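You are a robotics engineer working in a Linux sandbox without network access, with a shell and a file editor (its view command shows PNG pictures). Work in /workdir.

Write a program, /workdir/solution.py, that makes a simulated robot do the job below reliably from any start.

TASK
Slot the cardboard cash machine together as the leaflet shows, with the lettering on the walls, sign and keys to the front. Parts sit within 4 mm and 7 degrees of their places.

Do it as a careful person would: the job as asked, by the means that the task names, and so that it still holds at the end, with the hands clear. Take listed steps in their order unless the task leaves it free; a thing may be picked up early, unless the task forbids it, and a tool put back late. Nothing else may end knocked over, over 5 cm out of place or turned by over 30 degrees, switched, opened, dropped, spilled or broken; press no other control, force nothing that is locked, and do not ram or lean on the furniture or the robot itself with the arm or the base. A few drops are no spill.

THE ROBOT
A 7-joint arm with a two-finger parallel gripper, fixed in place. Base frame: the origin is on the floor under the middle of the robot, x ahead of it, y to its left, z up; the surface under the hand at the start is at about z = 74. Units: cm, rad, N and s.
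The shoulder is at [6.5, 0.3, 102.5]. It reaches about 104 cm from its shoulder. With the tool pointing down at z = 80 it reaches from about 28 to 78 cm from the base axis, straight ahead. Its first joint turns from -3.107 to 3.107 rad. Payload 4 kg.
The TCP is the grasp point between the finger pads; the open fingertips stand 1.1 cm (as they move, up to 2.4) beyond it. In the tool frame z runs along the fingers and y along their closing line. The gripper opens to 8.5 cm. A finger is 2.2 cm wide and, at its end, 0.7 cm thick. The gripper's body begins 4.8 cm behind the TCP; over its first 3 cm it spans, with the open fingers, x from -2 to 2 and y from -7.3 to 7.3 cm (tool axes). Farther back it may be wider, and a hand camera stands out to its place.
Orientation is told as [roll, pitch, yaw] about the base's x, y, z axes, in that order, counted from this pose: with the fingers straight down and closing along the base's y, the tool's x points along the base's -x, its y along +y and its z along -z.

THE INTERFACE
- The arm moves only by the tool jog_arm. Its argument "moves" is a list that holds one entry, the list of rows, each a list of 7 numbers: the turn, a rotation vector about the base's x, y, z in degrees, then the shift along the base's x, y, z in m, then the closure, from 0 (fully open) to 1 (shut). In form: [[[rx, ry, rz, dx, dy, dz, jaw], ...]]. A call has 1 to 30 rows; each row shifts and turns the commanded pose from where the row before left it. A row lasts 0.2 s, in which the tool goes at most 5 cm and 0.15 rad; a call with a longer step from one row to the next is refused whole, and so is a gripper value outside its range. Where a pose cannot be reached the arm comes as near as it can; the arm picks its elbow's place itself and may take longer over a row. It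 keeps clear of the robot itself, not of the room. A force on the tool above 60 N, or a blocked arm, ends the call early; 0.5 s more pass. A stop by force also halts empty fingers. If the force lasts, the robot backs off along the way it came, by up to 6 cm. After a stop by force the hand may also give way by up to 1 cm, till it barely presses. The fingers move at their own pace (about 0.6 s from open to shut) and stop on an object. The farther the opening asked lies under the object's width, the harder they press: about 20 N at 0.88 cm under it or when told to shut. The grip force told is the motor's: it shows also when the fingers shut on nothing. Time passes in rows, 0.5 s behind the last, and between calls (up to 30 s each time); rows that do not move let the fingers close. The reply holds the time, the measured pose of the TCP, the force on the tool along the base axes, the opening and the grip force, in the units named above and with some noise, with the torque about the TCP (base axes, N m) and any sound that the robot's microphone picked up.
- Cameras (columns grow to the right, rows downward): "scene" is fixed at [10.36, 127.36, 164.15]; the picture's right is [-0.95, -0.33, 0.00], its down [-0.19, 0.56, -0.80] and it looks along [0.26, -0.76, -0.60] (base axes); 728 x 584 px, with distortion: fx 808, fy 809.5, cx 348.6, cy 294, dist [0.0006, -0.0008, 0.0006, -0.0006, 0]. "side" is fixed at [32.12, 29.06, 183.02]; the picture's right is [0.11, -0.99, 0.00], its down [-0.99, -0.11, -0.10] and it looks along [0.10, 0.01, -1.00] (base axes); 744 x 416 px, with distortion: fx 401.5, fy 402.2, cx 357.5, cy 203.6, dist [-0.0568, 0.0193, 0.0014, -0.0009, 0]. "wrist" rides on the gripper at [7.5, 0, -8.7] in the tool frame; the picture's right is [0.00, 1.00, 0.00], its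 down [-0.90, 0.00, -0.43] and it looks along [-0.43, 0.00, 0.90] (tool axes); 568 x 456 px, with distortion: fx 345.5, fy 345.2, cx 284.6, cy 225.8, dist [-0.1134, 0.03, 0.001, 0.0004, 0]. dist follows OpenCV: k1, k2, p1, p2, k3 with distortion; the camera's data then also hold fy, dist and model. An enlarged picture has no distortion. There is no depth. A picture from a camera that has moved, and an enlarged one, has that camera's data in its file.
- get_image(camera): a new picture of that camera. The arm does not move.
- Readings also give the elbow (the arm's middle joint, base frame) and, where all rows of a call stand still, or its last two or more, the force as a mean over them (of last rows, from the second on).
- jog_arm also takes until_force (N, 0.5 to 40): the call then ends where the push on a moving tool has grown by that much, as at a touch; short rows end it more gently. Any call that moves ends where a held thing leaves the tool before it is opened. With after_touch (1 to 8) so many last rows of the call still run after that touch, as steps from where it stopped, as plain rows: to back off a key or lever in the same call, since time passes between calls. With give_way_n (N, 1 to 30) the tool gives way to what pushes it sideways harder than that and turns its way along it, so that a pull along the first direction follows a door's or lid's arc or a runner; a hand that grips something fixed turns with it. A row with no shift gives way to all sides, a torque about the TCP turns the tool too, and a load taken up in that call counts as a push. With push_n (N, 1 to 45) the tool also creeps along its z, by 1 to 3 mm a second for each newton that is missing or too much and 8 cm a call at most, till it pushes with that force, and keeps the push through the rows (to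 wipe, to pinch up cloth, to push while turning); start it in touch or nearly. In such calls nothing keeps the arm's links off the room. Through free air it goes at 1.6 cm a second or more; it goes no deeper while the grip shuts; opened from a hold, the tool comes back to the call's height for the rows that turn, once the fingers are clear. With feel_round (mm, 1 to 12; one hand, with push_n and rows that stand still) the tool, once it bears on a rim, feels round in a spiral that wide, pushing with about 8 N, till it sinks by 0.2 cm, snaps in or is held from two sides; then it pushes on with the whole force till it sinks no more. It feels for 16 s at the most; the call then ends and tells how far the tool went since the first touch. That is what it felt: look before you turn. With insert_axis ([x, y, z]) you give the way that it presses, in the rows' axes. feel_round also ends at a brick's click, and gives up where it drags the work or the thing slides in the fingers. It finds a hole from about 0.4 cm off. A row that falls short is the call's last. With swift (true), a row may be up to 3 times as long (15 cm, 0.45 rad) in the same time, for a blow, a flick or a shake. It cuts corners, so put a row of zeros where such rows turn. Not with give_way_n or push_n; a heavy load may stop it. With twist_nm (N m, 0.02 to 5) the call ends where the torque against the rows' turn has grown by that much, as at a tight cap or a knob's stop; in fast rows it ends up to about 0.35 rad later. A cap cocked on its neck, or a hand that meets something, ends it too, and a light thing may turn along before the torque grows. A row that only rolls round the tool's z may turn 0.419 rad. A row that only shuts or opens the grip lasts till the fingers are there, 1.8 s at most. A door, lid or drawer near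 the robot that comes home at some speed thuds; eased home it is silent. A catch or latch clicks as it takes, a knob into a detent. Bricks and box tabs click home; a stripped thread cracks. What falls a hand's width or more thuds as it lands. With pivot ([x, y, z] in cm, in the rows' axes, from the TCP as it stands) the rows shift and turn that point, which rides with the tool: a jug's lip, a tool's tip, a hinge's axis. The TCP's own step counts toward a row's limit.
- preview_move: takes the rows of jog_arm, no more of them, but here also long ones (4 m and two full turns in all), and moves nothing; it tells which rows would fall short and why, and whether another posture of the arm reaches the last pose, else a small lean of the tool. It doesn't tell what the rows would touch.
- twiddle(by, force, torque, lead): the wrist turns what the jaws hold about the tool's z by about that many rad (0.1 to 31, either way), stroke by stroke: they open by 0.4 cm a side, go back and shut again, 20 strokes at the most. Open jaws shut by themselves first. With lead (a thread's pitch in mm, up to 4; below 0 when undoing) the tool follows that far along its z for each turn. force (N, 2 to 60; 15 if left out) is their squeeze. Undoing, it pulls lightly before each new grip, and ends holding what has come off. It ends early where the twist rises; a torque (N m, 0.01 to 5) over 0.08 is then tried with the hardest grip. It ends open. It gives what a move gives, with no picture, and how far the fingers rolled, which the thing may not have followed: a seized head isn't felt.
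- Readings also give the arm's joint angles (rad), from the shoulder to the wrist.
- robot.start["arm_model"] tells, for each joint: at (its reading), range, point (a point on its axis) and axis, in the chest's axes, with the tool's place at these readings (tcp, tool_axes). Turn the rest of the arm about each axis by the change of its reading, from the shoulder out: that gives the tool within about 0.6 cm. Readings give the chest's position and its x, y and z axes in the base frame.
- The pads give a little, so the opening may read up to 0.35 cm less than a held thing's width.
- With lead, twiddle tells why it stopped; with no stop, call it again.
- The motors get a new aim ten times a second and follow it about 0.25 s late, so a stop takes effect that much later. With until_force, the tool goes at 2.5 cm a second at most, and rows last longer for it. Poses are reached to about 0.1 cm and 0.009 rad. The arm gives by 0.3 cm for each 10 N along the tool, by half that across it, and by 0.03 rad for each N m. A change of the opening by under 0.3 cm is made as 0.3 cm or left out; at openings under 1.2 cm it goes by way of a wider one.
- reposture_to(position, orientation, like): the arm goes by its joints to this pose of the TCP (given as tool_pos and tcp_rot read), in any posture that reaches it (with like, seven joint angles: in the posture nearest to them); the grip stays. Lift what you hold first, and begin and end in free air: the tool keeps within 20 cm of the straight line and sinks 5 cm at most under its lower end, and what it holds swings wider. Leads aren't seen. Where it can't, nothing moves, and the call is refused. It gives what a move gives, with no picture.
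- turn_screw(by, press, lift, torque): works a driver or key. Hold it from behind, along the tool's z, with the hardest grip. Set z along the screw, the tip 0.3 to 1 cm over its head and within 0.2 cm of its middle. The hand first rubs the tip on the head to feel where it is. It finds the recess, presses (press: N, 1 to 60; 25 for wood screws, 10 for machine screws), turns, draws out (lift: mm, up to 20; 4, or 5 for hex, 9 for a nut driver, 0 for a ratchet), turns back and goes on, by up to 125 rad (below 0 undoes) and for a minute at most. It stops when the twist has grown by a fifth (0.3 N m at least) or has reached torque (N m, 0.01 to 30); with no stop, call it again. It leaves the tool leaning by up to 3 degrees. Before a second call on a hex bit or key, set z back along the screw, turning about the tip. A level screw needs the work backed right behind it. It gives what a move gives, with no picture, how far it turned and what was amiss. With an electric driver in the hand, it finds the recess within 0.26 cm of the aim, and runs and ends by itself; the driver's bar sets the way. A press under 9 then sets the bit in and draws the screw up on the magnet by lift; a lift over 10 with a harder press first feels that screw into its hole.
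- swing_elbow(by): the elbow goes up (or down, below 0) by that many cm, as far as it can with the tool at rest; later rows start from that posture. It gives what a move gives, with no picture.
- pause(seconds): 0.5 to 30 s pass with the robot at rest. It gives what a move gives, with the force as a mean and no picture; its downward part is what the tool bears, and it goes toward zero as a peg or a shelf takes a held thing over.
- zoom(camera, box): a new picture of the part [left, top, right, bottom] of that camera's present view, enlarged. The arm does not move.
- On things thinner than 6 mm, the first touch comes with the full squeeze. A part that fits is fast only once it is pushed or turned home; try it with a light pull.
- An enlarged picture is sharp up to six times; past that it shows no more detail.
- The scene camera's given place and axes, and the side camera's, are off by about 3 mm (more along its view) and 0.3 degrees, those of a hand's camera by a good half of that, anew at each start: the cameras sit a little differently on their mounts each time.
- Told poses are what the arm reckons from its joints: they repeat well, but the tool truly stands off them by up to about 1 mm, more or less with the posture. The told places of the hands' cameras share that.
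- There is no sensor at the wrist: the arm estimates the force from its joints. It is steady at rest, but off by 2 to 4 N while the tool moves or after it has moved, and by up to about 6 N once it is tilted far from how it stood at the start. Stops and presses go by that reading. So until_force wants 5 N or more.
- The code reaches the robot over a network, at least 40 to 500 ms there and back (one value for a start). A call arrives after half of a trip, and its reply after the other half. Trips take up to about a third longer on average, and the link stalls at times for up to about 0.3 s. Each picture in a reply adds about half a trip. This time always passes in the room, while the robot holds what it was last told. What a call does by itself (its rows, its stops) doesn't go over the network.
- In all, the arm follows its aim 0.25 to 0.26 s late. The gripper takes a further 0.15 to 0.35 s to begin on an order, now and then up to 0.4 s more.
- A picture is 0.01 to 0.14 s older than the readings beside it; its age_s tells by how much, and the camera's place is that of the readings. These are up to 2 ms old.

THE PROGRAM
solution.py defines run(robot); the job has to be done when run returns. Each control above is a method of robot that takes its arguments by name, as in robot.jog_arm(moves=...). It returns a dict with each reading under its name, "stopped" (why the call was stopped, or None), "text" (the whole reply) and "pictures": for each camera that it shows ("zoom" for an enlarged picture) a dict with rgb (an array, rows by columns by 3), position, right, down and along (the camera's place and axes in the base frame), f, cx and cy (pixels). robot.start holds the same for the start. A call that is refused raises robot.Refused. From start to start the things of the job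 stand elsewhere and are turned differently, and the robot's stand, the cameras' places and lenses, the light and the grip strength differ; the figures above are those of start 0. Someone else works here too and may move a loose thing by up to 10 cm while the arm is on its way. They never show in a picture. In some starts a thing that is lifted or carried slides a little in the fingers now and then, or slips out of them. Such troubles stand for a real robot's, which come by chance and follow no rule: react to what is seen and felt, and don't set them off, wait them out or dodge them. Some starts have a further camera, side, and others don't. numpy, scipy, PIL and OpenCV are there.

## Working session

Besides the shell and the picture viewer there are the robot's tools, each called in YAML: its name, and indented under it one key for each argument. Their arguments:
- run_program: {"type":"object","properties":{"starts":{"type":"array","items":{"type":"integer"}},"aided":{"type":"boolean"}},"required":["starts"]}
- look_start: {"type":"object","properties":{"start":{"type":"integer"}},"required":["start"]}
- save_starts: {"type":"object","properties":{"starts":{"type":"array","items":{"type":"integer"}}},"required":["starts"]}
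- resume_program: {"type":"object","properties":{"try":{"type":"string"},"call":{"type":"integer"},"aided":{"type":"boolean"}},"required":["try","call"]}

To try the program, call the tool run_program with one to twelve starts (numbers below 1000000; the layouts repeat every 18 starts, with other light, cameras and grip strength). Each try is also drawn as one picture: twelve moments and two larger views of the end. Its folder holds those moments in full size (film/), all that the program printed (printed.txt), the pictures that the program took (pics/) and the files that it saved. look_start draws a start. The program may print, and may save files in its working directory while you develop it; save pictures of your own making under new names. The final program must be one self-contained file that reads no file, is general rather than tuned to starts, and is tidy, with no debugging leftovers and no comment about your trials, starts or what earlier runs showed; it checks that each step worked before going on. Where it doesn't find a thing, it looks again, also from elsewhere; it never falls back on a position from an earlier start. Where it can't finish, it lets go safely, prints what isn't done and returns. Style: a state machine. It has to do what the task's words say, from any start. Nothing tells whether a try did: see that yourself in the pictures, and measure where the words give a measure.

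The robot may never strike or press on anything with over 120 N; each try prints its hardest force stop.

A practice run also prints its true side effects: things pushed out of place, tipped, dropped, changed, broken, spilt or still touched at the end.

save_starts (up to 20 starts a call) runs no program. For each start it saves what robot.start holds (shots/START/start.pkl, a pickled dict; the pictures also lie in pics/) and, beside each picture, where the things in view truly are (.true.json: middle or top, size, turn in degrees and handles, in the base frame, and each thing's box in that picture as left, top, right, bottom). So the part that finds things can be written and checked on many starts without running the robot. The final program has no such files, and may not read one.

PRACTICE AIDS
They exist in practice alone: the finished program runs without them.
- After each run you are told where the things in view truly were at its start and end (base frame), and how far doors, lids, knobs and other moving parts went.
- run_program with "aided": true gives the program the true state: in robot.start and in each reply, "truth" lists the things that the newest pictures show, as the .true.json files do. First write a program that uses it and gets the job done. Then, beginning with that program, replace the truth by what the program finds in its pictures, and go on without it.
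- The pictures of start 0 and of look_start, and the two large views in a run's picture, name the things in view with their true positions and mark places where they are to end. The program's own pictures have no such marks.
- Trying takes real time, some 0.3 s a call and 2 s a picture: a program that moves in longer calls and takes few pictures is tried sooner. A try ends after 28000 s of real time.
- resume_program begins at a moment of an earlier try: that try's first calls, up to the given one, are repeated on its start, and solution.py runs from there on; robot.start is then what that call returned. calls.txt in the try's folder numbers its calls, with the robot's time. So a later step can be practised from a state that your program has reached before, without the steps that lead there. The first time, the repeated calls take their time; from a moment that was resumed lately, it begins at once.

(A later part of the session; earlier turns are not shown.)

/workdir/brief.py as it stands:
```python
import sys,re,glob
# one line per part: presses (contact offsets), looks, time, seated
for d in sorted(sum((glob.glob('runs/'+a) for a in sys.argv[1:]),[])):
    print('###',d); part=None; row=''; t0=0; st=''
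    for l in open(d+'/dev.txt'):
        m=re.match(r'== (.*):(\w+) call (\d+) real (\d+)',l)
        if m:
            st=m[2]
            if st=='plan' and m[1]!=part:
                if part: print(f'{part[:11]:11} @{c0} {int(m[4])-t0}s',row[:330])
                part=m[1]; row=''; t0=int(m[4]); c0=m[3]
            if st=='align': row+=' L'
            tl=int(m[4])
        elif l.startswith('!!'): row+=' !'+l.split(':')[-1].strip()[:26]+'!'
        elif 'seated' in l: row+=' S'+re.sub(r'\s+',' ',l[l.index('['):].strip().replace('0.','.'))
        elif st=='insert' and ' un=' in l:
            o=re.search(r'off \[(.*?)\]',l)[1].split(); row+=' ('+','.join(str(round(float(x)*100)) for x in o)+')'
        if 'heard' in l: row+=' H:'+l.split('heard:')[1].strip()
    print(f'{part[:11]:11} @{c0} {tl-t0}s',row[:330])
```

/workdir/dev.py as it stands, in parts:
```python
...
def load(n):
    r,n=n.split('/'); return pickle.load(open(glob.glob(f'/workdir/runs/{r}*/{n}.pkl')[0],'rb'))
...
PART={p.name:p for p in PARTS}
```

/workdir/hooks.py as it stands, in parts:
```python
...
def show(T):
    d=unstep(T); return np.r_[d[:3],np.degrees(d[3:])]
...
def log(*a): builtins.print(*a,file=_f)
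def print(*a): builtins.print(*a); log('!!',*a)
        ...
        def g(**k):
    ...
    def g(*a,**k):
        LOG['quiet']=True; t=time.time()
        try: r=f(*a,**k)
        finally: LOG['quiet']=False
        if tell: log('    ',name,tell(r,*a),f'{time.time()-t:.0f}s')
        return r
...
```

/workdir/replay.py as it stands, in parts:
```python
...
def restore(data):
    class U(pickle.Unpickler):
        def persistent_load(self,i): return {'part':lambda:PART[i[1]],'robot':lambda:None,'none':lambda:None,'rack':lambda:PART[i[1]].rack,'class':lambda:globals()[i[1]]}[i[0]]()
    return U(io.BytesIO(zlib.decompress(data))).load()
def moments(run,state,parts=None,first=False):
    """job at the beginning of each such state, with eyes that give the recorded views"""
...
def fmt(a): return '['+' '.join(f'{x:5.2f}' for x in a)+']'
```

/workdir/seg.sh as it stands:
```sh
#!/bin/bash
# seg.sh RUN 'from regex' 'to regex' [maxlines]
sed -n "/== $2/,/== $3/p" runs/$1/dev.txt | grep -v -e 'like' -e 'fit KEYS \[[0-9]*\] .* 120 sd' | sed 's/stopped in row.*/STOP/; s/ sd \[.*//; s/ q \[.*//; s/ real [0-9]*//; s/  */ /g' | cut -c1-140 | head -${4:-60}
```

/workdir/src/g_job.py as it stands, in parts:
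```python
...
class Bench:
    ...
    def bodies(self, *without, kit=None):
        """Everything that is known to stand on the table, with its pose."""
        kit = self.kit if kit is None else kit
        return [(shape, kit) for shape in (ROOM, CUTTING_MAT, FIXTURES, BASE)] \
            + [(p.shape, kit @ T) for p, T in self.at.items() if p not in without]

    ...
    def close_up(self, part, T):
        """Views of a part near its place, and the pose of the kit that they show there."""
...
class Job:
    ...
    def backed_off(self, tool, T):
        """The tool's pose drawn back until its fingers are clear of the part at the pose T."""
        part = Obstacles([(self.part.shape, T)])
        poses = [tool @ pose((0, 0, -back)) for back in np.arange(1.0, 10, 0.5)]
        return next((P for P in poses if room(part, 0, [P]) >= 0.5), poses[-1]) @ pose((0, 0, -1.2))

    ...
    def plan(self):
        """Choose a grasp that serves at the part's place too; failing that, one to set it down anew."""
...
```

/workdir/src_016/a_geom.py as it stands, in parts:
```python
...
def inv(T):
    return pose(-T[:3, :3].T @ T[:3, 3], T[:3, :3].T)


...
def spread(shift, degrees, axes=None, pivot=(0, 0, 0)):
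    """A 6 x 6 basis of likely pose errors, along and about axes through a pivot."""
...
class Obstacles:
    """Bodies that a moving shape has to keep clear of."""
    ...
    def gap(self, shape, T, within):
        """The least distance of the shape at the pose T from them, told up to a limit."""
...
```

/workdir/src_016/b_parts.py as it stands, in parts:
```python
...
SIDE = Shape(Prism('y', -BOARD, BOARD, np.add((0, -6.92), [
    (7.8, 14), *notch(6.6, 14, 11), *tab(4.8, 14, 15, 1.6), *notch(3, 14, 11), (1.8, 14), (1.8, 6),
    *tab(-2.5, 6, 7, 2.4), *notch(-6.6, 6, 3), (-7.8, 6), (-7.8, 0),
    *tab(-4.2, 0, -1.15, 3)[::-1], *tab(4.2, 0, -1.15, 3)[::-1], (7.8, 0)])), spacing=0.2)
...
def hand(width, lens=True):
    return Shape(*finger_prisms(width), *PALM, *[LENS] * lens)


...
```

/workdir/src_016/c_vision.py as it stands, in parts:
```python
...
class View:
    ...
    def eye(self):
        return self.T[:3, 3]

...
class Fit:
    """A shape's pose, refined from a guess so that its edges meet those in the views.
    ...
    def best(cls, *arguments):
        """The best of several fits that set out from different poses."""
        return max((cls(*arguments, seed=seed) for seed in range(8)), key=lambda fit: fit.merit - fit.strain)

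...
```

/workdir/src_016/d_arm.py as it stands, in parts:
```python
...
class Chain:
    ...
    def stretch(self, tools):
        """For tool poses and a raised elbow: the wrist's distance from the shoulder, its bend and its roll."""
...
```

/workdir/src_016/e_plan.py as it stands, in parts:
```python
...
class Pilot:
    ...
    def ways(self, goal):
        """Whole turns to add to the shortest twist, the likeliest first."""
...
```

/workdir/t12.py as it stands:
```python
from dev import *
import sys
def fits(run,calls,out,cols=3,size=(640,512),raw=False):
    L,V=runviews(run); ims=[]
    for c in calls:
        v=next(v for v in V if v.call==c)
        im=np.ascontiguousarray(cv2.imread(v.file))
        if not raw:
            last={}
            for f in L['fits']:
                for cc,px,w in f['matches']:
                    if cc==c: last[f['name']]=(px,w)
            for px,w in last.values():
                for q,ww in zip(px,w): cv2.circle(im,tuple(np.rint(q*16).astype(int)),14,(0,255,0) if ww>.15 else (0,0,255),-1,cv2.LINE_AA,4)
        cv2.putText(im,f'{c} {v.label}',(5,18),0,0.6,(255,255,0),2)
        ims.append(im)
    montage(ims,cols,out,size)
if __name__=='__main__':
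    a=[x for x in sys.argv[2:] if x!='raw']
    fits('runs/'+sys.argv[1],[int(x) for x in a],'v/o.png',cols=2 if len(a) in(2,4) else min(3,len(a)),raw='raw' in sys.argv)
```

```bash
cd /workdir; python brief.py '017_start34' | sed -n '10,16p'; ./seg.sh 017_start34 'left side wall:align' 'front wall:insert' 50 | grep -v '^==' | cut -c1-122 | head -36
```

```text
money       @188 40s  L (9,2,-5) S[ .09 .08 .06 .42 -.81 -179.87]
right side  @207 76s  L (6,2,109) (-14,2,113) (1,-5,13) S[-.02 -.06 .07 .29 -.11 .11]
left side w @228 122s  L (-2,-1,88) (4,0,92) (-4,17,108) L (-1,-1,91) (-3,-12,-7) S[ .04 -.14 -.02 .17 .08 .16]
front wall  @258 338s  L (-6,-4,293) (-8,-1,275) (-10,1,259) (-10,1,219) (-11,0,205) (-10,0,201) (-9,-3,195) (-7,-1,203) (-8,-2,195) L (6,9,276) (4,13,265) (-3,-20,222) (-4,-10,213) (-1,-10,230) (-1,-10,216) L (-1,1,148) (-1,-1,41) (2,-3,29) !it does not sit in its pla! L (7,-7,26) (8,1,24) !it does not sit in its pla! L (-1,0,22) (1,-2,21) S[-.02 .0
back wall   @343 151s  L (-5,-3,947) (-3,1,347) (12,1,50) (22,0,44) !it does not sit in its pla! L (11,-13,30) (19,-15,22) S[ .05 -.21 .14 1.45 .50 -.08]
screen      @388 72s  L (4,-3,354) (-3,5,-6) S[-.11 .29 -.12 -.46 -.09 .20]
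deck        @410 54s  L (3,4,3) S[-.04 .06 .03 .19 -.11 -.26]
 fit group [242] [ 0.12 0.07 0.08 -0.11 -0.02 -0.09] 0.95/0.55 307
 fit group [243] [-0.13 -0.03 -0.14 0.02 0.02 0.08] 0.93/0.64 230
 fit SIDE [242, 243] [ 0.07 0.05 -0.06 -0.12 0.35 -0.11] 0.92/0.58 379
 fit SIDE [242, 243] [ 0.08 0.05 -0.08 -0.12 0.36 -0.11] 0.93/0.58 377
 fit SIDE [242, 243] [ 0.00 0.00 0.00 0.01 0.02 -0.02] 0.92/0.58 378
 244 jog 2 t 330.8 off [-0.17 -0.04 1.56] rot [-0.12 0.35 0.12] F [-0.5, 0.2, -0.1] w 0.59 21.6 4s 
 245 jog 2 t 331.8 off [0.03 0.03 1.66] rot [-0.12 0.35 0.12] F [-0.6, 0.5, -0.5] w 0.59 21.5 2s 
 246 jog 14 un=6 t 334.1 off [-0.02 -0.01 0.88] rot [-0.12 0.23 0.12] F [-0.7, -0.2, 0.9] w 0.59 21.2 6s STOP
 247 jog 13 un=6 t 336.4 off [0.04 0.00 0.92] rot [-0.17 0.35 0.02] F [-1.0, -1.0, 0.9] w 0.59 21.6 8s STOP
 248 jog 13 un=6 t 338.8 off [-0.04 0.17 1.08] rot [-0.17 0.35 0.02] F [-1.7, -2.1, -0.4] w 0.59 21.4 7s STOP
 249 jog 2 t 339.8 off [-0.03 0.12 1.92] rot [-0.12 0.35 0.00] F [-1.6, 0.3, -2.3] w 0.59 21.7 3s 
 fit group [250] [ 0.11 0.08 0.06 -0.14 -0.04 -0.08] 0.94/0.55 294
 fit group [251] [-0.11 -0.05 -0.13 0.03 0.00 0.09] 0.98/0.67 179
 fit SIDE [250, 251] [ 0.07 0.02 -0.03 -0.05 0.47 -0.10] 0.92/0.56 378
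 fit SIDE [250, 251] [ 0.08 0.01 -0.12 -0.05 0.46 -0.10] 0.93/0.56 375
 fit SIDE [250, 251] [-0.01 0.00 0.01 -0.01 0.00 -0.02] 0.94/0.56 377
 252 jog 2 t 342.3 off [-0.11 -0.12 1.65] rot [0.07 0.08 0.10] F [-0.6, -0.7, 0.4] w 0.59 21.4 5s 
 253 jog 13 un=6 t 344.7 off [-0.01 -0.01 0.91] rot [0.16 0.08 0.17] F [-1.5, 0.4, 0.8] w 0.59 21.2 7s STOP
 254 jog 13 un=6 t 347.9 off [-0.03 -0.12 -0.07] rot [0.16 0.08 0.05] F [-3.0, -0.6, 3.7] w 0.59 20.5 12s 
 255 jog 1 t 349.6 off [-0.03 -0.12 -0.07] rot [0.16 0.08 0.05] F [-1.1, -0.2, -0.5] w 1.68 0.1 6s 
 256 jog 4 t 351.0 [63.42, 32.51, 86.82] F [-1.7, 0.9, -2.3] w 1.68 0.1 1s 
 fit group [257] [ 0.12 0.04 0.03 -0.10 -0.03 -0.04] 0.92/0.54 422
 fit group [258] [-0.12 -0.01 -0.13 -0.04 0.09 -0.01] 0.99/0.68 207
 fit SIDE [257, 258] [-0.06 -0.09 0.01 0.15 0.04 0.20] 0.95/0.61 472
 seated left side wall [ 0.04 -0.14 -0.02 0.17 0.08 0.16]
 choose_grasp c0.95 w0.6 o1.6 r1.7 tcp[ 0.00 -2.72 2.56] z[ 0.00 -0.00 -1.00] cam[ 0.00 -1.00 0.00] 1s
 260 jog 20 t 357.7 [65.04, -7.65, 85.07] F [-2.2, -1.6, -0.6] w 1.68 0.0
 fit FRONT [261] [ 0.07 -0.09 0.00 -0.03 -0.51 -0.13] 1.00/0.70 151
 263 jog 1 t 359.2 [65.07, -7.63, 84.65] F [-0.8, -0.8, 0.4] w 1.68 0.0 1s 
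 264 jog 9 un=7 t 361.6 [65.02, -7.67, 80.8] F [0.0, -0.6, 0.9] w 1.68 0.1 3s 
 265 jog 2 un=7 t 362.6 [65.09, -7.79, 80.38] F [-0.4, -0.7, 0.2] w 1.68 0.1 1s 
 266 jog 1 t 363.8 [65.05, -7.8, 80.4] F [-2.3, -0.2, 0.5] w 0.59 21.5 3s 
 267 jog 3 t 365.0 off [ 6.67 -29.07 0.03] rot [-0.03 -0.50 -0.21] F [-1.2, -1.3, -2.5] w 0.59 21.0 4s 
 269 jog 14 t 368.6 off [0.02 0.00 7.14] rot [0.32 0.01 0.19] F [-0.2, -0.2, -0.7] w 0.59 20.6
 fit group [270] [ 0.13 -0.01 0.04 0.02 0.03 -0.11] 0.85/0.48 500
 fit group [271] [-0.10 0.04 -0.12 0.03 0.07 -0.08] 0.82/0.48 500
```

```bash
cd /workdir; python t12.py 017_start34 257 258 270 271; python - <<'E'
from replay import *
L=pickle.load(open('runs/017_start34/log.pkl','rb'))
j=restore([s for s in L['states'] if s[1]=='left side wall:grip'][0][2]); g=j.grasp; print(g.tool, g.cost, g.release)
E
```

```text
[[ 0.793  0.     0.609  1.281]
 [ 0.    -1.     0.     0.   ]
 [ 0.609  0.    -0.793 -0.147]
 [ 0.     0.     0.     1.   ]] 1.475154531496012 1.7000000000000002
```

View /workdir/v/o.png

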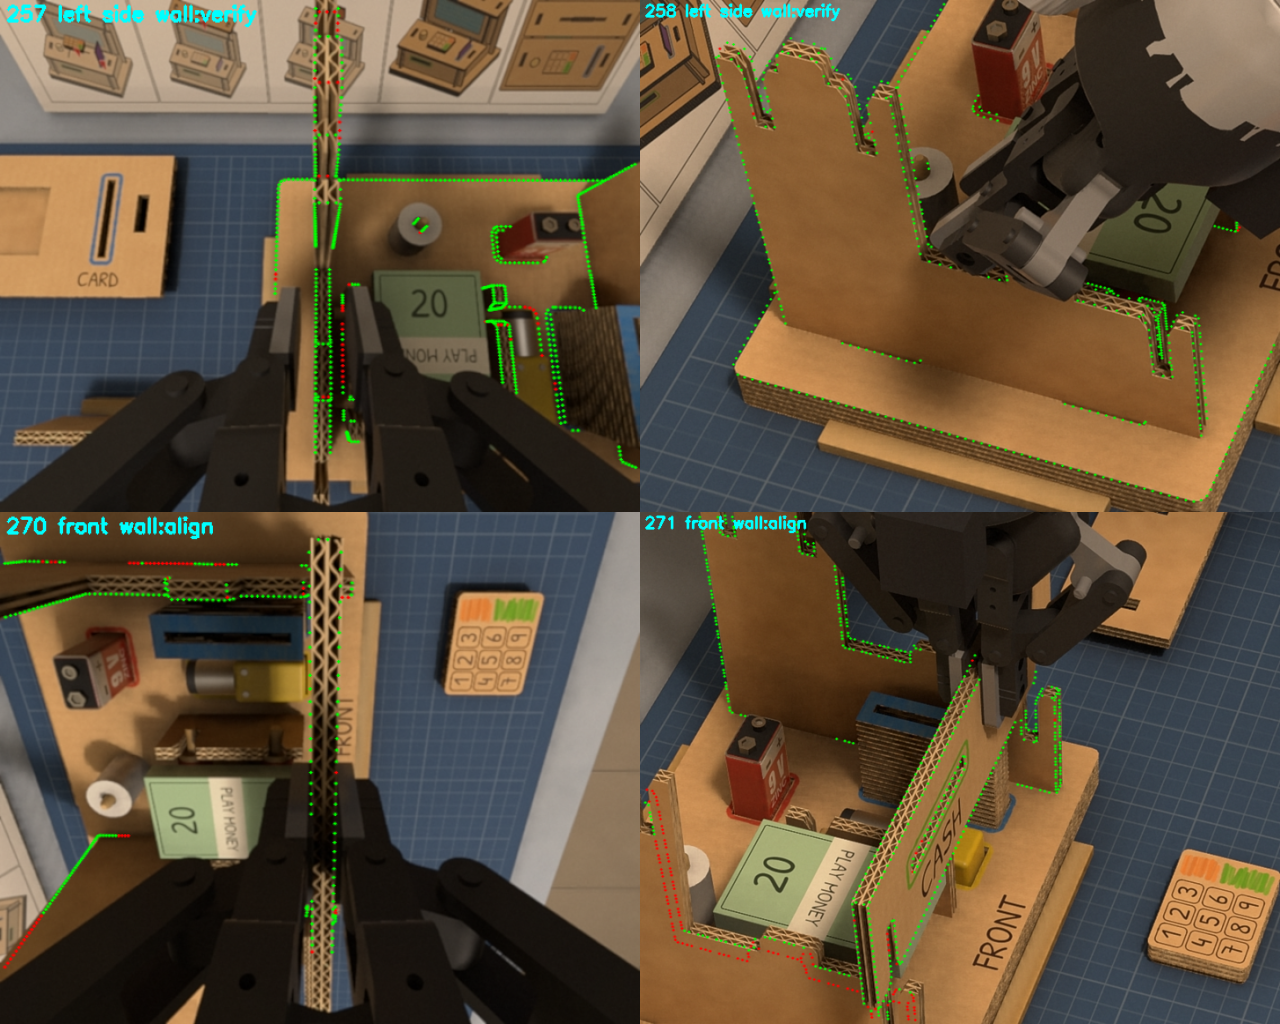

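```bash
cd /workdir; cat > t28.py <<'E'
from replay import *
run='017_start34'
j=next(moments(run,'align',['front wall'])); b=j.bench; p=j.part; T=j.arm.tool@inv(j.grasp.tool)
views,kit=b.close_up(p,T); q=PART['left side wall']
f=Fit.best(SIDE,kit@q.place,spread((.2,.2,.4),(4,2,1),pivot=-7*Z),views,b.bodies(q,kit=kit)[3:]+[(p.shape,T)]); print(show(inv(kit@q.place)@f.T),f.support)
L=pickle.load(open(f'runs/{run}/log.pkl','rb'))
j=restore([s for s in L['states'] if s[1]=='front wall:approach'][0][2]); b=j.bench; g=j.grasp
before=j.backed_off(g.taken@g.tool,b.kit@b.at[j.part]); ob=Obstacles(b.bodies()); mv=[(hand(1.6),np.eye(4))]
print(j.arm.joints, j.pilot.ways(before))
way=j.pilot.plan(j.arm.tool,before,j.pilot.ways(before)[0],mv,ob); w=Obstacles([(SIDE,b.kit@q.place)])
for T in [j.arm.tool]+way[:9]: k=inv(b.kit)@T; print(fmt(k[:3,3]),fmt(k[:3,2]),fmt(k[:3,0]),f'{w.gap(hand(1.6),T,3):.2f}',j.arm.chain.stretch(T)[0].round(1))
E
python t28.py; grep -n '^2\(59\|60\|69\)' runs/017_start34/calls.txt | cut -c1-300; grep ' 2[56][069] jog' runs/017_start34/dev.txt | cut -c1-200
```

```text
[-0.106 -0.617 -0.016  4.593  0.011  0.283] 0.9539877300613497
[ 0.951  0.759  0.407  1.644  0.515  0.293 -1.178] [0, 1]
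[-1.51  8.41 10.26] [ 0.62  0.00 -0.78] [ 0.78  0.00  0.62] 1.00 50.9
[-1.51  8.41 14.26] [ 0.62  0.00 -0.78] [ 0.78  0.00  0.62] 1.00 51.7
[-1.51  8.41 18.26] [ 0.62  0.00 -0.78] [ 0.78  0.00  0.62] 2.00 52.8
[-1.51  8.41 18.26] [ 0.62  0.00 -0.78] [ 0.78  0.00  0.62] 2.00 52.8
[-1.39  5.32 18.26] [ 0.58  0.00 -0.82] [ 0.81 -0.12  0.57] 3.00 52.4
[-1.28  2.23 18.26] [ 0.54  0.00 -0.84] [ 0.82 -0.24  0.52] 3.00 52.2
[-1.16 -0.85 18.26] [ 0.49  0.00 -0.87] [ 0.82 -0.35  0.46] 3.00 52.2
[-1.05 -3.94 18.26] [ 0.45  0.00 -0.89] [ 0.79 -0.46  0.39] 3.00 52.5
[-0.93 -7.03 18.26] [ 0.40  0.00 -0.92] [ 0.76 -0.57  0.33] 3.00 53.0
[-0.81 -10.11 18.26] [ 0.35  0.00 -0.94] [ 0.70 -0.66  0.26] 3.00 53.7
259:259 353.1 s preview_move
260:260 357.7 s jog_arm
269:269 368.6 s jog_arm
   256 jog 4 t 351.0 [63.42, 32.51, 86.82] F [-1.7, 0.9, -2.3] w 1.68 0.1 1s 
   260 jog 20 t 357.7 [65.04, -7.65, 85.07] F [-2.2, -1.6, -0.6] w 1.68 0.0 q [0.0, 0.9, 0.3, 1.2, -0.3, 1.1, -1.3] 4s 
   266 jog 1 t 363.8 [65.05, -7.8, 80.4] F [-2.3, -0.2, 0.5] w 0.59 21.5 3s 
   269 jog 14 t 368.6 off [0.02 0.00 7.14] rot [0.32 0.01 0.19] F [-0.2, -0.2, -0.7] w 0.59 20.6 q [0.5, 0.7, 0.3, 1.3, -0.2, 1.1, -1.8] 6s 
```

```bash
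cd /workdir && ls && wc -l src/*.py && cat src/g_job.py
```

```text
ba.py
brief.py
build.py
cal0.pkl
cal1.pkl
dev.py
ed1.py
ed2.py
ed3.py
ed4.py
firsts.py
hooks.py
kin.py
lib0.py
montage.py
mv.py
ortho.py
pics
replay.py
runs
seg.sh
shots
solution.py
src
src_015
src_016
start0
sub.py
t1.py
t10.py
t11.py
t12.py
t13.py
t14.py
t15.py
t16.py
t17.py
t18.py
t19.py
t2.py
t20.py
t21.py
t22.py
t23.py
t24.py
t25.py
t26.py
t27.py
t28.py
t3.py
t4.py
t5.py
t6.py
t7.py
t8.py
t9.py
v
x1.py
x2.py
x3.py
  289 src/a_geom.py
  221 src/b_parts.py
  207 src/c_vision.py
  209 src/d_arm.py
  104 src/e_plan.py
  148 src/e_qgrasp.py
  198 src/f_find.py
  547 src/g_job.py
    7 src/z_run.py
 1930 total


# ----------------------------------------------------------------------------
# What is known of the work
# ----------------------------------------------------------------------------

class Bench:
    """The kit's pose, and each part's pose in the kit's frame, kept up to date by looking."""

    def __init__(self, arm, eyes):
        self.arm, self.eyes = arm, eyes
        self.kit = None
        self.at = {p: p.rack for p in PARTS if p.rack is not None}
        self.fitted, self.lost = [], {}

    def bodies(self, *without, kit=None):
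        """Everything that is known to stand on the table, with its pose."""
        kit = self.kit if kit is None else kit
        return [(shape, kit) for shape in (ROOM, CUTTING_MAT, FIXTURES, BASE)] \
            + [(p.shape, kit @ T) for p, T in self.at.items() if p not in without]

    def loose(self):
        return [p for p, T in self.at.items() if p not in self.fitted and not in_rack(p, T)]

    def lose(self, part):
        self.lost[part] = [self.at.pop(part)]

    def set_scene_camera(self, views):
        fit = Fit(Group(racked()), self.kit, spread(0.4, 0.3, pivot=apply(inv(self.kit), views[0].eye)),
                  views, most=500)
        self.eyes.mounts['scene'] = inv(views[0].told) @ self.kit @ inv(fit.T) @ views[0].T

    def find(self, parts, views):
        """Search the views for parts whose poses are not known, first where they last were."""
        tints = [Tints(view, self.kit, self.bodies()) for view in views]
        for part in parts:
            sightings = (self.sight(part, at, tints) for at in self.lost.get(part, ()))
            T = next((T for T in sightings if T is not None), None)
            if T is None:
                T = search(part, tints, self.kit, self.bodies())
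            if T is not None:
                self.at[part] = levelled(part.shape, inv(self.kit) @ T)
                self.lost.pop(part, None)

    def check_loose(self, view, without):
        """Forget the loose parts that the view shows to be gone from their places."""
        tints = Tints(view, self.kit, self.bodies())
        for part in self.loose():
            T, others = self.kit @ self.at[part], self.bodies(part)
            points = apply(T, thinned(part.shape.edges[:, 0], 60))
            if part is not without and view.sees(points, others).mean() > 0.8:
                fit = Fit(part.shape, T, spread(0.15, 2), [view], others, 120)
                if likeness(part.shape, fit, [tints]) < 0.45:
                    self.lose(part)

    def sight(self, part, at, tints):
        """The pose of a part that was last seen at a pose of the kit's frame, or None if it is not there."""
        shape, T, views = part.shape, self.kit @ at, [t.view for t in tints]
        if in_rack(part, at):
            lean = (4 if shape is CARD else 0.6) * np.abs(np.cross(Z, shape.prisms[0].axes[2]))
            bases = [spread((0.13, 0.13, 0.06), lean + (0.3, 0.3, 0.7), pivot=shape.low[2] * Z)]
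        else:
            level = np.abs(at[2, :3]).max() > 0.9999
            bases = [spread((s, s, 0.06 if level else 0.15), (0.2, 0.2, 8 * s) if level else 8 * s, at[:3, :3].T)
                     for s in (0.4, 0.15)]
        for basis in bases:
            fit = Fit.best(shape, T, basis, views, self.bodies(part))
            T = fit.T
        return T if (likeness(shape, fit, tints) if part.rack is None else fit.support - 0.22) > 0.5 else None

    def close_up(self, part, T):
        """Views of a part near its place, and the pose of the kit that they show there."""
        point = part.place[:3, 3] + part.shape.low[2] * Z
        around, corners = np.array([X, -X, Y, -Y]), apply(T, part.shape.corners)
        wrist, scene = (self.eyes.look(name, np.vstack([corners, apply(self.kit, point + part.ways[0][0] + r * around)]))
                        for name, r in (('wrist', 6.5), ('scene', 4.5)))
        firm = [p for p in self.fitted if p.rack is not None and p.shape not in (ROLLER, CARD)]
        frame = Group([(BASE, np.eye(4)), *((p.shape, p.place) for p in firm)])
        others = [(p.shape, self.kit @ at) for p, at in self.at.items() if p not in (*firm, part)]
        others.append((part.shape, T))
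        fit = Fit(frame, self.kit, spread((0.15, 0.15, 0.08), (0.08, 0.08, 0.15), pivot=point), [wrist], others, 500)
        kit = fit.T if fit.support > 0.5 else self.kit
        aside = Fit(frame, kit, spread(0.2, 0.1, pivot=point), [scene], others, 500)
        scene.T = kit @ inv(aside.T) @ scene.T
        if max(fit.support, aside.support) < 0.5:
            raise Setback('the machine is not where it was')
        return [wrist, scene] if aside.support > 0.6 and aside.count > 60 else [wrist], kit

    def in_hand(self, part, T, views, kit):
        """The fit of a held part that was at the pose T. The pads set a thin part square, but not a wide one."""
        tool, bodies = inv(T) @ self.arm.tool, self.bodies(kit=kit)[3:]
        axes, middle = tool[:3, :3], apply(tool, (0, 0, tip(self.arm.width) - 0.8))

        def fitted(guess, shift, degrees):
            twist = 0.6 * degrees if self.arm.width > 1 else 0.15
            basis = spread((shift, 0.025, shift), (twist, degrees, twist), axes, middle)
            return Fit.best(part.shape, guess, basis, views, bodies)

        best = fitted(T, 0.08, 0.8)
        for shift, degrees in ((0.35, 4), (1.0, 12)):
            slid = fitted(fitted(T, shift, degrees).T, 0.08, 0.8)
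            best = slid if slid.merit > best.merit + 0.04 else best
            if best.support > 0.8:
                break
        return best

    def seat(self, part, T, views, kit):
        """The kit's pose as it would be if the parts that take this one sat just in their places."""
        hosts = [p for p in self.fitted if p.name in part.hosts]
        if not hosts:
            return kit
        fit = Fit(Group((p.shape, p.place) for p in hosts), kit,
                  spread((0.05, 0.07, 0.03), (0.05, 0.05, 0.2), pivot=part.place[:3, 3]), views,
                  [*self.bodies(part, *hosts, kit=kit)[3:], (part.shape, T)], 400)
        return fit.T if fit.support > 0.5 else kit


def in_rack(part, T):
    return part.rack is not None and all(np.less(apart(part.rack, T), (1.5, 12)))


def levelled(shape, T):
    """The pose made exact, if the shape lies nearly flat on what is under it."""
    k = np.abs(T[2, :3]).argmax()
    up = T[:3, k] * np.sign(T[2, k])
    flat = T @ np.eye(4)
    flat[:3, :3] = Rotation.align_vectors([Z], [up])[0].as_matrix() @ T[:3, :3]
    flat = resting(shape, flat[None])[0]
    return flat if up[2] > np.cos(np.radians(7)) and abs(flat[2, 3] - T[2, 3]) < 0.3 else T


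def misplaced(part, T):
    """How far a pose in the kit's frame is from the part's place, as a share of what is allowed."""
    shift = norm(np.maximum((T - part.place)[:3, 3], (-np.inf, -np.inf, 0)))
    axis = {ROLL: 2, ROLLER: 1}.get(part.shape)
    angle = min(apart(part.place @ twin, T)[1] for twin in part.twins) if axis is None \
        else np.degrees(np.arccos(min(1, abs(T[axis, axis]))))
    return max(shift / 0.4, angle / 7)


class Hunt:
    """The odds of where a seat truly lies along x and y, counted from where it was seen."""

    PLACES = 0.03 * np.arange(-20, 21)

    def __init__(self, gates):
        self.gates, self.play = gates, np.min(list(gates.values()), 0)
        r = np.hypot(*np.meshgrid(*(self.PLACES / max(0.06, 0.55 * p) for p in self.play), indexing='ij'))
        self.odds = np.exp(-0.5 * r ** 2) + 0.04 * np.exp(-0.5 * (r / 3) ** 2)

    def chances(self, aims, play):
        """Along one axis: the chance that the part goes in, for each aim and each place of the seat."""
        return expit((play - np.abs(np.subtract.outer(aims, self.PLACES))) / 0.025)

    def aim(self):
        along_x, along_y = (self.chances(self.PLACES, p) for p in self.play)
        i, j = np.unravel_index((along_x @ self.odds @ along_y.T).argmax(), self.odds.shape)
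        return np.array([self.PLACES[i], self.PLACES[j], 0])

    def caught(self, at, height):
        """Learn from a try that ended at a height: it passed the gates above, and not the next one."""
        for gate, play in sorted(self.gates.items(), reverse=True):
            chance = np.outer(self.chances(at[0], play[0]), self.chances(at[1], play[1]))
            if gate < height + 0.8:
                self.odds *= 1 - 0.9 * chance
                break
            self.odds *= 0.2 + chance


# ----------------------------------------------------------------------------
# The job, as a state machine: each state does one step and names the next
# ----------------------------------------------------------------------------

PATIENCE = 10
SLIDING = np.array([1, 0, 1, 0, 1, 0])


class Job:
    def __init__(self, robot):
        self.robot, self.arm = robot, Arm(robot)
        self.eyes, self.pilot = Eyes(robot, self.arm), Pilot(self.arm)
        self.bench = Bench(self.arm, self.eyes)
        self.part = self.grasp = self.held = self.goal = self.hunt = None
        self.staging, self.setbacks, self.looks, self.shunned = False, 0, 0, []

    def run(self, state):
        while state:
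            try:
                state = state()
            except (Setback, self.robot.Refused) as trouble:
                print(f'{self.part.name if self.part else "survey"}: {trouble}')
                self.setbacks += 1
                state = None if state == self.finish else self.recover if self.setbacks < PATIENCE else self.finish

    # Moving

    def vantage(self, point, distance, heading=180):
        """A pose for looking at a point of the kit."""
        kit = self.bench.kit
        ahead = np.degrees(np.arctan2(kit[1, 0], kit[0, 0]))
        return self.pilot.vantage(apply(kit, point), distance, ahead + heading, self.eyes.on_hand)

    def holding(self):
        return self.held is not None and self.arm.squeeze > 2 and self.arm.width > 0.12

    def check_hold(self):
        if not self.holding():
            raise Setback('it has slipped out of the fingers')

    def fly(self, goal, opening=OPEN, then=()):
        if self.held is None:
            self.arm.set_jaw(opening)
            movers = [(hand(round(opening, 1)), np.eye(4))]
        else:
            movers = [(hand(self.grasp.width), np.eye(4)), (self.part.shape, self.held)]
        if not self.pilot.fly(goal, Obstacles(self.bench.bodies()), movers, then):
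            raise Setback('the arm was stopped on its way')

    def backed_off(self, tool, T):
        """The tool's pose drawn back until its fingers are clear of the part at the pose T."""
        part = Obstacles([(self.part.shape, T)])
        poses = [tool @ pose((0, 0, -back)) for back in np.arange(1.0, 10, 0.5)]
        return next((P for P in poses if room(part, 0, [P]) >= 0.5), poses[-1]) @ pose((0, 0, -1.2))

    def way_out(self):
        """The direction in which the held part left where it was."""
        up = self.grasp.taken[:3, 2]
        return up if up[2] > 0.975 else Z

    def foot(self):
        """The middle of the held part's underside when it is at its goal, in its own frame."""
        low = apply(pose(R=self.goal[:3, :3]), self.part.shape.corners)[:, 2].min()
        return self.goal[:3, :3].T @ (low * Z)

    def offset(self):
        """Where the held part's foot is, counted from its goal."""
        return apply(self.arm.tool @ self.held, self.foot()) - apply(self.goal, self.foot())

    def engaged(self):
        """Whether the held part is so far into its seat that drawing it out might lift its neighbours."""
        offset = self.offset()
        return not self.staging and offset[2] < max(self.part.gates) - 0.8 \
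            and norm(offset - along(self.grasp.way, offset[2])) < 0.7

    def steer(self, offsets, square=False, **options):
        """Take the held part's foot through offsets from its goal. square: also turn the part as it is to sit."""
        R = (self.goal if square else self.arm.tool @ self.held)[:3, :3]
        origin = apply(self.goal, self.foot()) - R @ self.foot()
        free = self.arm.move(*(pose(origin + d, R) @ inv(self.held) for d in offsets), **options)
        self.check_hold()
        return free

    # Finding the work

    def survey(self):
        """Find the kit, and learn how the cameras truly sit."""
        bench, eyes = self.bench, self.eyes
        scene = eyes.look('scene') if self.setbacks else eyes.lenses['scene']
        fit = find_kit(scene)
        if fit.support < 0.6:
            raise Setback('the kit is not to be seen')
        bench.kit = pose(np.r_[fit.T[:2, 3], SURFACE - TABLE], turn(Z, np.degrees(unstep(fit.T)[5])))
        if self.arm.joints[1] < -0.3 or abs(self.arm.joints[2]) > 0.9:
            self.arm.reposture(self.vantage((-8, -15, 0), 40))
        sightings, pads = [], []
        for heading in (-90, 90, 180):
            self.fly(self.vantage((0, 0, 0), 27, heading))
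            view = eyes.look('wrist', apply(bench.kit, BASE.corners))
            sightings.append((view, Fit(BASE, bench.kit, spread(0.6, 0.7), [view], most=500)))
        for prism in PADS.prisms:
            view = eyes.look('wrist', apply(self.arm.tool, Shape(prism).corners))
            view.hand = []
            basis = spread(0.3, 0.3, pivot=eyes.on_hand[:3, 3])
            pads.append((view, Fit(PADS, self.arm.tool, basis, [view]), self.arm.tool))
        if min(fit.support for _, fit in sightings) < 0.6:
            raise Setback('the base is not clearly seen')
        bench.kit, eyes.mounts['wrist'] = calibrate(sightings, bench.kit, pads)
        bench.set_scene_camera([scene])
        return self.choose

    def choose(self):
        """Take up the next part of the leaflet."""
        left = [p for p in PARTS if p not in self.bench.fitted]
        if not left:
            return self.finish
        if left[0] is not self.part:
            self.part, self.setbacks, self.shunned = left[0], 0, []
        return self.plan if all(p in self.bench.at for p in left) else self.scan

    def scan(self):
        """Look for the missing parts: round where they last were, then along the table, ever further afield."""
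        bench, views = self.bench, []
        rows = [(T[0, 3], T[1, 3] + np.array([-7, 7]), T[2, 3], 33) for T, *_ in bench.lost.values()]
        rows += [(-18, np.linspace(8, -42, 5), MAT, 31), *((x, np.linspace(-48, 42, 6), MAT, 44) for x in (-4, -26))]
        for x, stops, z, distance in rows:
            missing = [p for p in PARTS if p not in bench.at]
            if not missing:
                break
            here = apply(inv(bench.kit), self.arm.tool[:3, 3])[1]
            for i, y in enumerate(stops if abs(here - stops[0]) < abs(here - stops[-1]) else stops[::-1]):
                self.fly(self.vantage((x, y, z), distance))
                views.append(self.eyes.look('wrist'))
                if i in (0, len(stops) - 1):
                    far = stops[np.argsort(-abs(stops - y))[[0, len(stops) // 2]]]
                    views.append(self.eyes.look('scene', apply(bench.kit, [(x + u, v + w, z) for u in (-9, 9)
                                                                           for v in far for w in (-5, 5)])))
            bench.find(missing, views)
        if self.part not in bench.at:
            raise Setback('it is nowhere to be seen')
        return self.plan

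    # Taking a part

    def plan(self):
        """Choose a grasp that serves at the part's place too; failing that, one to set it down anew."""
        part, bench, chain = self.part, self.bench, self.arm.chain
        if misplaced(part, bench.at[part]) < 0.8:
            return self.verify
        here, bodies = bench.kit @ bench.at[part], bench.bodies(part)
        places = [bench.kit @ part.place @ twin for twin in part.twins]
        takes = [here] + [tipped(chain, part, here)] * (in_rack(part, bench.at[part]) and part.shape in (SIDE, BACK))
        best, least = None, np.inf
        for extra, (way, taken) in enumerate((w, t) for w in part.ways for t in takes):
            grasp = choose_grasp(chain, part, here, taken, places, way @ bench.kit[:3, :3].T, bodies, self.shunned)
            if grasp and grasp.cost + 0.3 * extra < least:
                best, least = grasp, grasp.cost + 0.3 * extra
            if least < 1.7:
                break
        self.staging, self.grasp = best is None, best or self.regrasp(here, places, bodies)
        return self.approach

    def regrasp(self, here, places, bodies):
        """A grasp that sets the part down on a free spot from which it can be fitted."""
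        part, kit, chain = self.part, self.bench.kit, self.arm.chain
        spots = grid(CUTTING_MAT.low + 4, CUTTING_MAT.high - 4, 1.0, MAT + 1)
        spot = spots[Obstacles(bodies[2:]).gaps(apply(kit, spots), 12.0).argmax()]
        lying = min(ATTITUDES, key=lambda R: norm(R[2] - here[2, :3]))
        for R in (np.eye(3), lying):
            for heading in range(0, 360, 45):
                stage = kit @ resting(part.shape, pose(spot, turn(Z, heading) @ R)[None])[0]
                if choose_grasp(chain, part, stage, stage, places, part.ways[0] @ kit[:3, :3].T, bodies):
                    grasp = choose_grasp(chain, part, here, here, [stage], np.array([0.5 * Z, 0 * Z]), bodies)
                    if grasp:
                        return grasp
        raise Setback('there is no way to take hold of it')

    def approach(self):
        """Bring the open hand before the part, and see that all is as it was."""
        part, bench, grasp = self.part, self.bench, self.grasp
        here, tool = bench.kit @ bench.at[part], grasp.taken @ grasp.tool
        before = self.backed_off(tool, here)
        self.fly(self.arm.chain.within_reach(before, NEAREST - 0.5, FARTHEST + 0.2), grasp.opening,
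                 [tool, shifted(tool, 2.5 * Z)])
        view = self.eyes.look('wrist', apply(here, 1.15 * part.shape.corners))
        seen = bench.sight(part, bench.at[part], [Tints(view, bench.kit, bench.bodies(part))])
        loose = [p for p in bench.loose() if p is not part]
        if loose:
            corners = np.vstack([apply(bench.kit @ bench.at[p], 1.3 * p.shape.corners) for p in loose])
            bench.check_loose(self.eyes.look('scene', corners), part)
        if seen is None:
            bench.lose(part)
        gone = [p.name for p in (part, *loose) if p not in bench.at]
        if gone:
            raise Setback(f'the {gone[0]} is not where it was')
        shift, angle = apart(here, seen)
        if shift > 0.6 or angle > 6:
            bench.at[part] = inv(bench.kit) @ seen
            raise Setback('it has been shifted')
        grasp.taken = seen @ inv(here) @ grasp.taken
        return self.grip

    def grip(self):
        """Go in with care, close the fingers, and check what is between them."""
        arm, grasp = self.arm, self.grasp
        tool = grasp.taken @ grasp.tool
        back = -apply(inv(tool), arm.tool[:3, 3])[2]
        arm.move(tool @ pose((0, 0, 0.4 - back)))
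        for goal in (tool @ pose((0, 0, -0.5)), tool):
            arm.move(goal, stride=0.45, until_force=7)
            if apart(arm.tool, goal)[0] > 0.35:
                raise Setback('the hand met something on its way in')
        if not arm.pinch(grasp.width):
            arm.grip(grasp.opening)
            raise Setback('the fingers did not close on it as they should')
        grasp.tool = grasp.tool @ step(unstep(inv(tool) @ arm.tool) * SLIDING)
        self.held, self.goal, self.hunt, self.looks = inv(grasp.tool), grasp.goal, Hunt(self.part.gates), 0
        del self.bench.at[self.part]
        if self.engaged():
            return self.align
        arm.move(shifted(arm.tool, 1.8 * self.way_out()), stride=0.9)
        self.check_hold()
        return self.carry

    def carry(self):
        """Bring the part above its goal."""
        tool = self.goal @ inv(self.held)
        hover = self.grasp.way[0] + HOVER * Z - self.part.shy * self.bench.kit[:3, 0] * (not self.staging)
        self.fly(shifted(tool, hover), then=[shifted(tool, d) for d in self.grasp.way])
        self.check_hold()
        return self.insert if self.staging else self.align

    # Fitting it

    def align(self):
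        """See how the part sits in the fingers and where its seat is."""
        part, bench, arm = self.part, self.bench, self.arm
        self.looks += 1
        if self.looks > 7:
            raise Setback('it does not go in')
        T = arm.tool @ inv(self.grasp.tool)
        views, kit = bench.close_up(part, T)
        fit = bench.in_hand(part, T, views, kit)
        if fit.support < 0.5:
            raise Setback('it is not in the fingers as it was taken')
        self.held = inv(arm.tool) @ fit.T
        seat = bench.seat(part, fit.T, views, kit)
        self.goal = pose(apply(seat, part.place[:3, 3]), (seat @ inv(bench.kit) @ self.grasp.goal)[:3, :3])
        if part.shape in (ROLL, ROLLER):
            axis = 2 if part.shape is ROLL else 1
            lean = Rotation.align_vectors([self.goal[:3, axis]], [fit.T[:3, axis]])[0].as_matrix()
            self.goal[:3, :3] = lean @ fit.T[:3, :3]
        shift, angle = apart(T, fit.T)
        if shift > 0.35 or angle > 2.5:
            slide = unstep(self.held @ self.grasp.tool) * (SLIDING if self.grasp.width < 1 else 1)
            self.grasp.tool, self.hunt = self.grasp.tool @ inv(step(slide)), Hunt(part.gates)
        if (shift < 0.6 and angle < 4) or self.engaged():
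            return self.insert
        self.steer([np.r_[self.offset()[:2], max(self.offset()[2], self.grasp.way[0, 2] + HOVER)]], True, stride=1)
        return self.align

    def line_up(self, aim):
        """Set the part square, just above the beginning of its way, or where it is if it is engaged."""
        way = self.grasp.way
        target = along(way, self.offset()[2] if self.engaged() else way[0, 2] + 0.45) + aim
        for i in range(3):
            askew = apart(self.arm.tool @ self.held, self.goal)[1] > (0.35, 0.6, 1.0)[i]
            if askew or norm((self.offset() - target)[:2]) > 0.15 or i == 0:
                self.steer([target + 0.35 * Z, target], askew, stride=0.6)

    def press(self, aim, force, first=()):
        """Lower the part along its way until it bears on something. Tells how high above its goal it is."""
        way, offsets = self.grasp.way, list(first)
        while True:
            z = (offsets or [self.offset()])[-1][2]
            while z > -0.3 and len(offsets) < 20:
                z -= 0.3 if 0.9 < z < way[0, 2] - 0.6 else 0.15
                offsets.append(along(way, z) + aim)
            free = self.steer(offsets, until_force=force)
            if not free or z <= -0.3 or self.offset()[2] > z + 0.3:
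                return self.offset()[2]
            offsets = []

    def sink(self, aim, first):
        """Press gently; where a bevel has taken the part, follow it more firmly. Tells the height that is left."""
        way = self.grasp.way
        height, before = self.press(aim, 6, first), np.inf
        while 0.15 < height < min(before - 0.15, way[0, 2] - 0.35):
            height, before = self.press((self.offset() - along(way, height)) * (1, 1, 0), 9), height
        return height

    def insert(self):
        """Lower the part. Where it catches, lift it a little and try where the seat is then likeliest."""
        way, axes, first = self.grasp.way, self.bench.kit[:3, :3], []
        aim = axes @ self.hunt.aim()
        self.line_up(aim)
        for _ in range(3):
            height = self.sink(aim, first)
            if height < np.clip(0.42 * way[0, 2], 0.2, 0.55):
                return self.release
            self.hunt.caught(axes.T @ (self.offset() - along(way, height)), height)
            aim = axes @ self.hunt.aim()
            first = [self.offset() + 0.3 * Z, along(way, height + 0.4) + aim]
        if self.staging:
            return self.release
        self.steer([self.offset() + (0.3 if self.engaged() else 0.9) * Z], stride=0.8)
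        return self.align

    def withdraw(self):
        """Lift the held part back along its way, until it is clear of its seat."""
        way, now = self.grasp.way, self.offset()
        aside = now - along(way, now[2])
        self.steer([point + aside for point in (*way[::-1], way[0] + 0.8 * Z) if point[2] > now[2]] or [now], stride=0.8)

    def release(self):
        """Let go of the part and draw the hand back."""
        arm, T = self.arm, self.arm.tool @ self.held
        arm.grip(self.grasp.release)
        self.held = None
        self.bench.at[self.part] = inv(self.bench.kit) @ T
        arm.move(self.backed_off(arm.tool, T), stride=1.5)
        return self.plan if self.staging else self.verify

    def verify(self):
        """See that the part sits in its place."""
        part, bench = self.part, self.bench
        views, kit = bench.close_up(part, bench.kit @ bench.at[part])
        fit = Fit.best(part.shape, kit @ bench.at[part], spread(0.15, 1.5), views, bench.bodies(part, kit=kit)[3:])
        if fit.support < 0.8 or fit.merit < 0.48:
            bench.lose(part)
            raise Setback('it is not where it was let go')
        bench.at[part] = inv(kit) @ fit.T
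        if misplaced(part, bench.at[part]) > 0.8:
            raise Setback('it does not sit in its place')
        bench.fitted.append(part)
        return self.choose

    # Setbacks, and the end

    def recover(self):
        """After a setback: free the hand, and take the part up afresh."""
        arm, bench = self.arm, self.bench
        if self.part is None:
            return self.survey
        if self.setbacks > 1 and self.grasp:
            self.shunned.append(self.grasp.tool)
        if self.holding():
            return self.release if self.engaged() else self.set_down if self.staging else self.put_back
        if self.held is not None:
            last = arm.tool @ self.held
            near = [T for T in (self.grasp.taken, self.goal) if norm((T - last)[:2, 3]) < 6]
            bench.lost[self.part] = [inv(bench.kit) @ T for T in (*near, last)]
        self.held = self.grasp = None
        arm.set_jaw(min(OPEN, arm.width + 0.6))
        arm.move(arm.tool, arm.tool @ pose((0, 0, -4)), stride=1.5)
        return self.choose

    def put_back(self):
        """Take the held part back to where it came from."""
        grasp = self.grasp
        if norm(self.offset()[:2]) < 3:
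            self.withdraw()
        self.goal, self.hunt, self.staging = grasp.taken, Hunt({1: (0.1, 0.1)}), True
        grasp.way, grasp.release = np.outer((1, 0), self.way_out()), grasp.opening
        return self.carry

    def set_down(self):
        """Lower the held part until it bears on something."""
        self.arm.move(shifted(self.arm.tool, (SURFACE - self.arm.tool[2, 3]) * Z), stride=0.4, until_force=6)
        return self.release

    def finish(self):
        """Leave the hand empty and clear of the work."""
        if self.holding():
            self.set_down()()
        self.held = None
        if self.bench.kit is not None:
            self.fly(self.vantage((0, 0, 8), 38))
```

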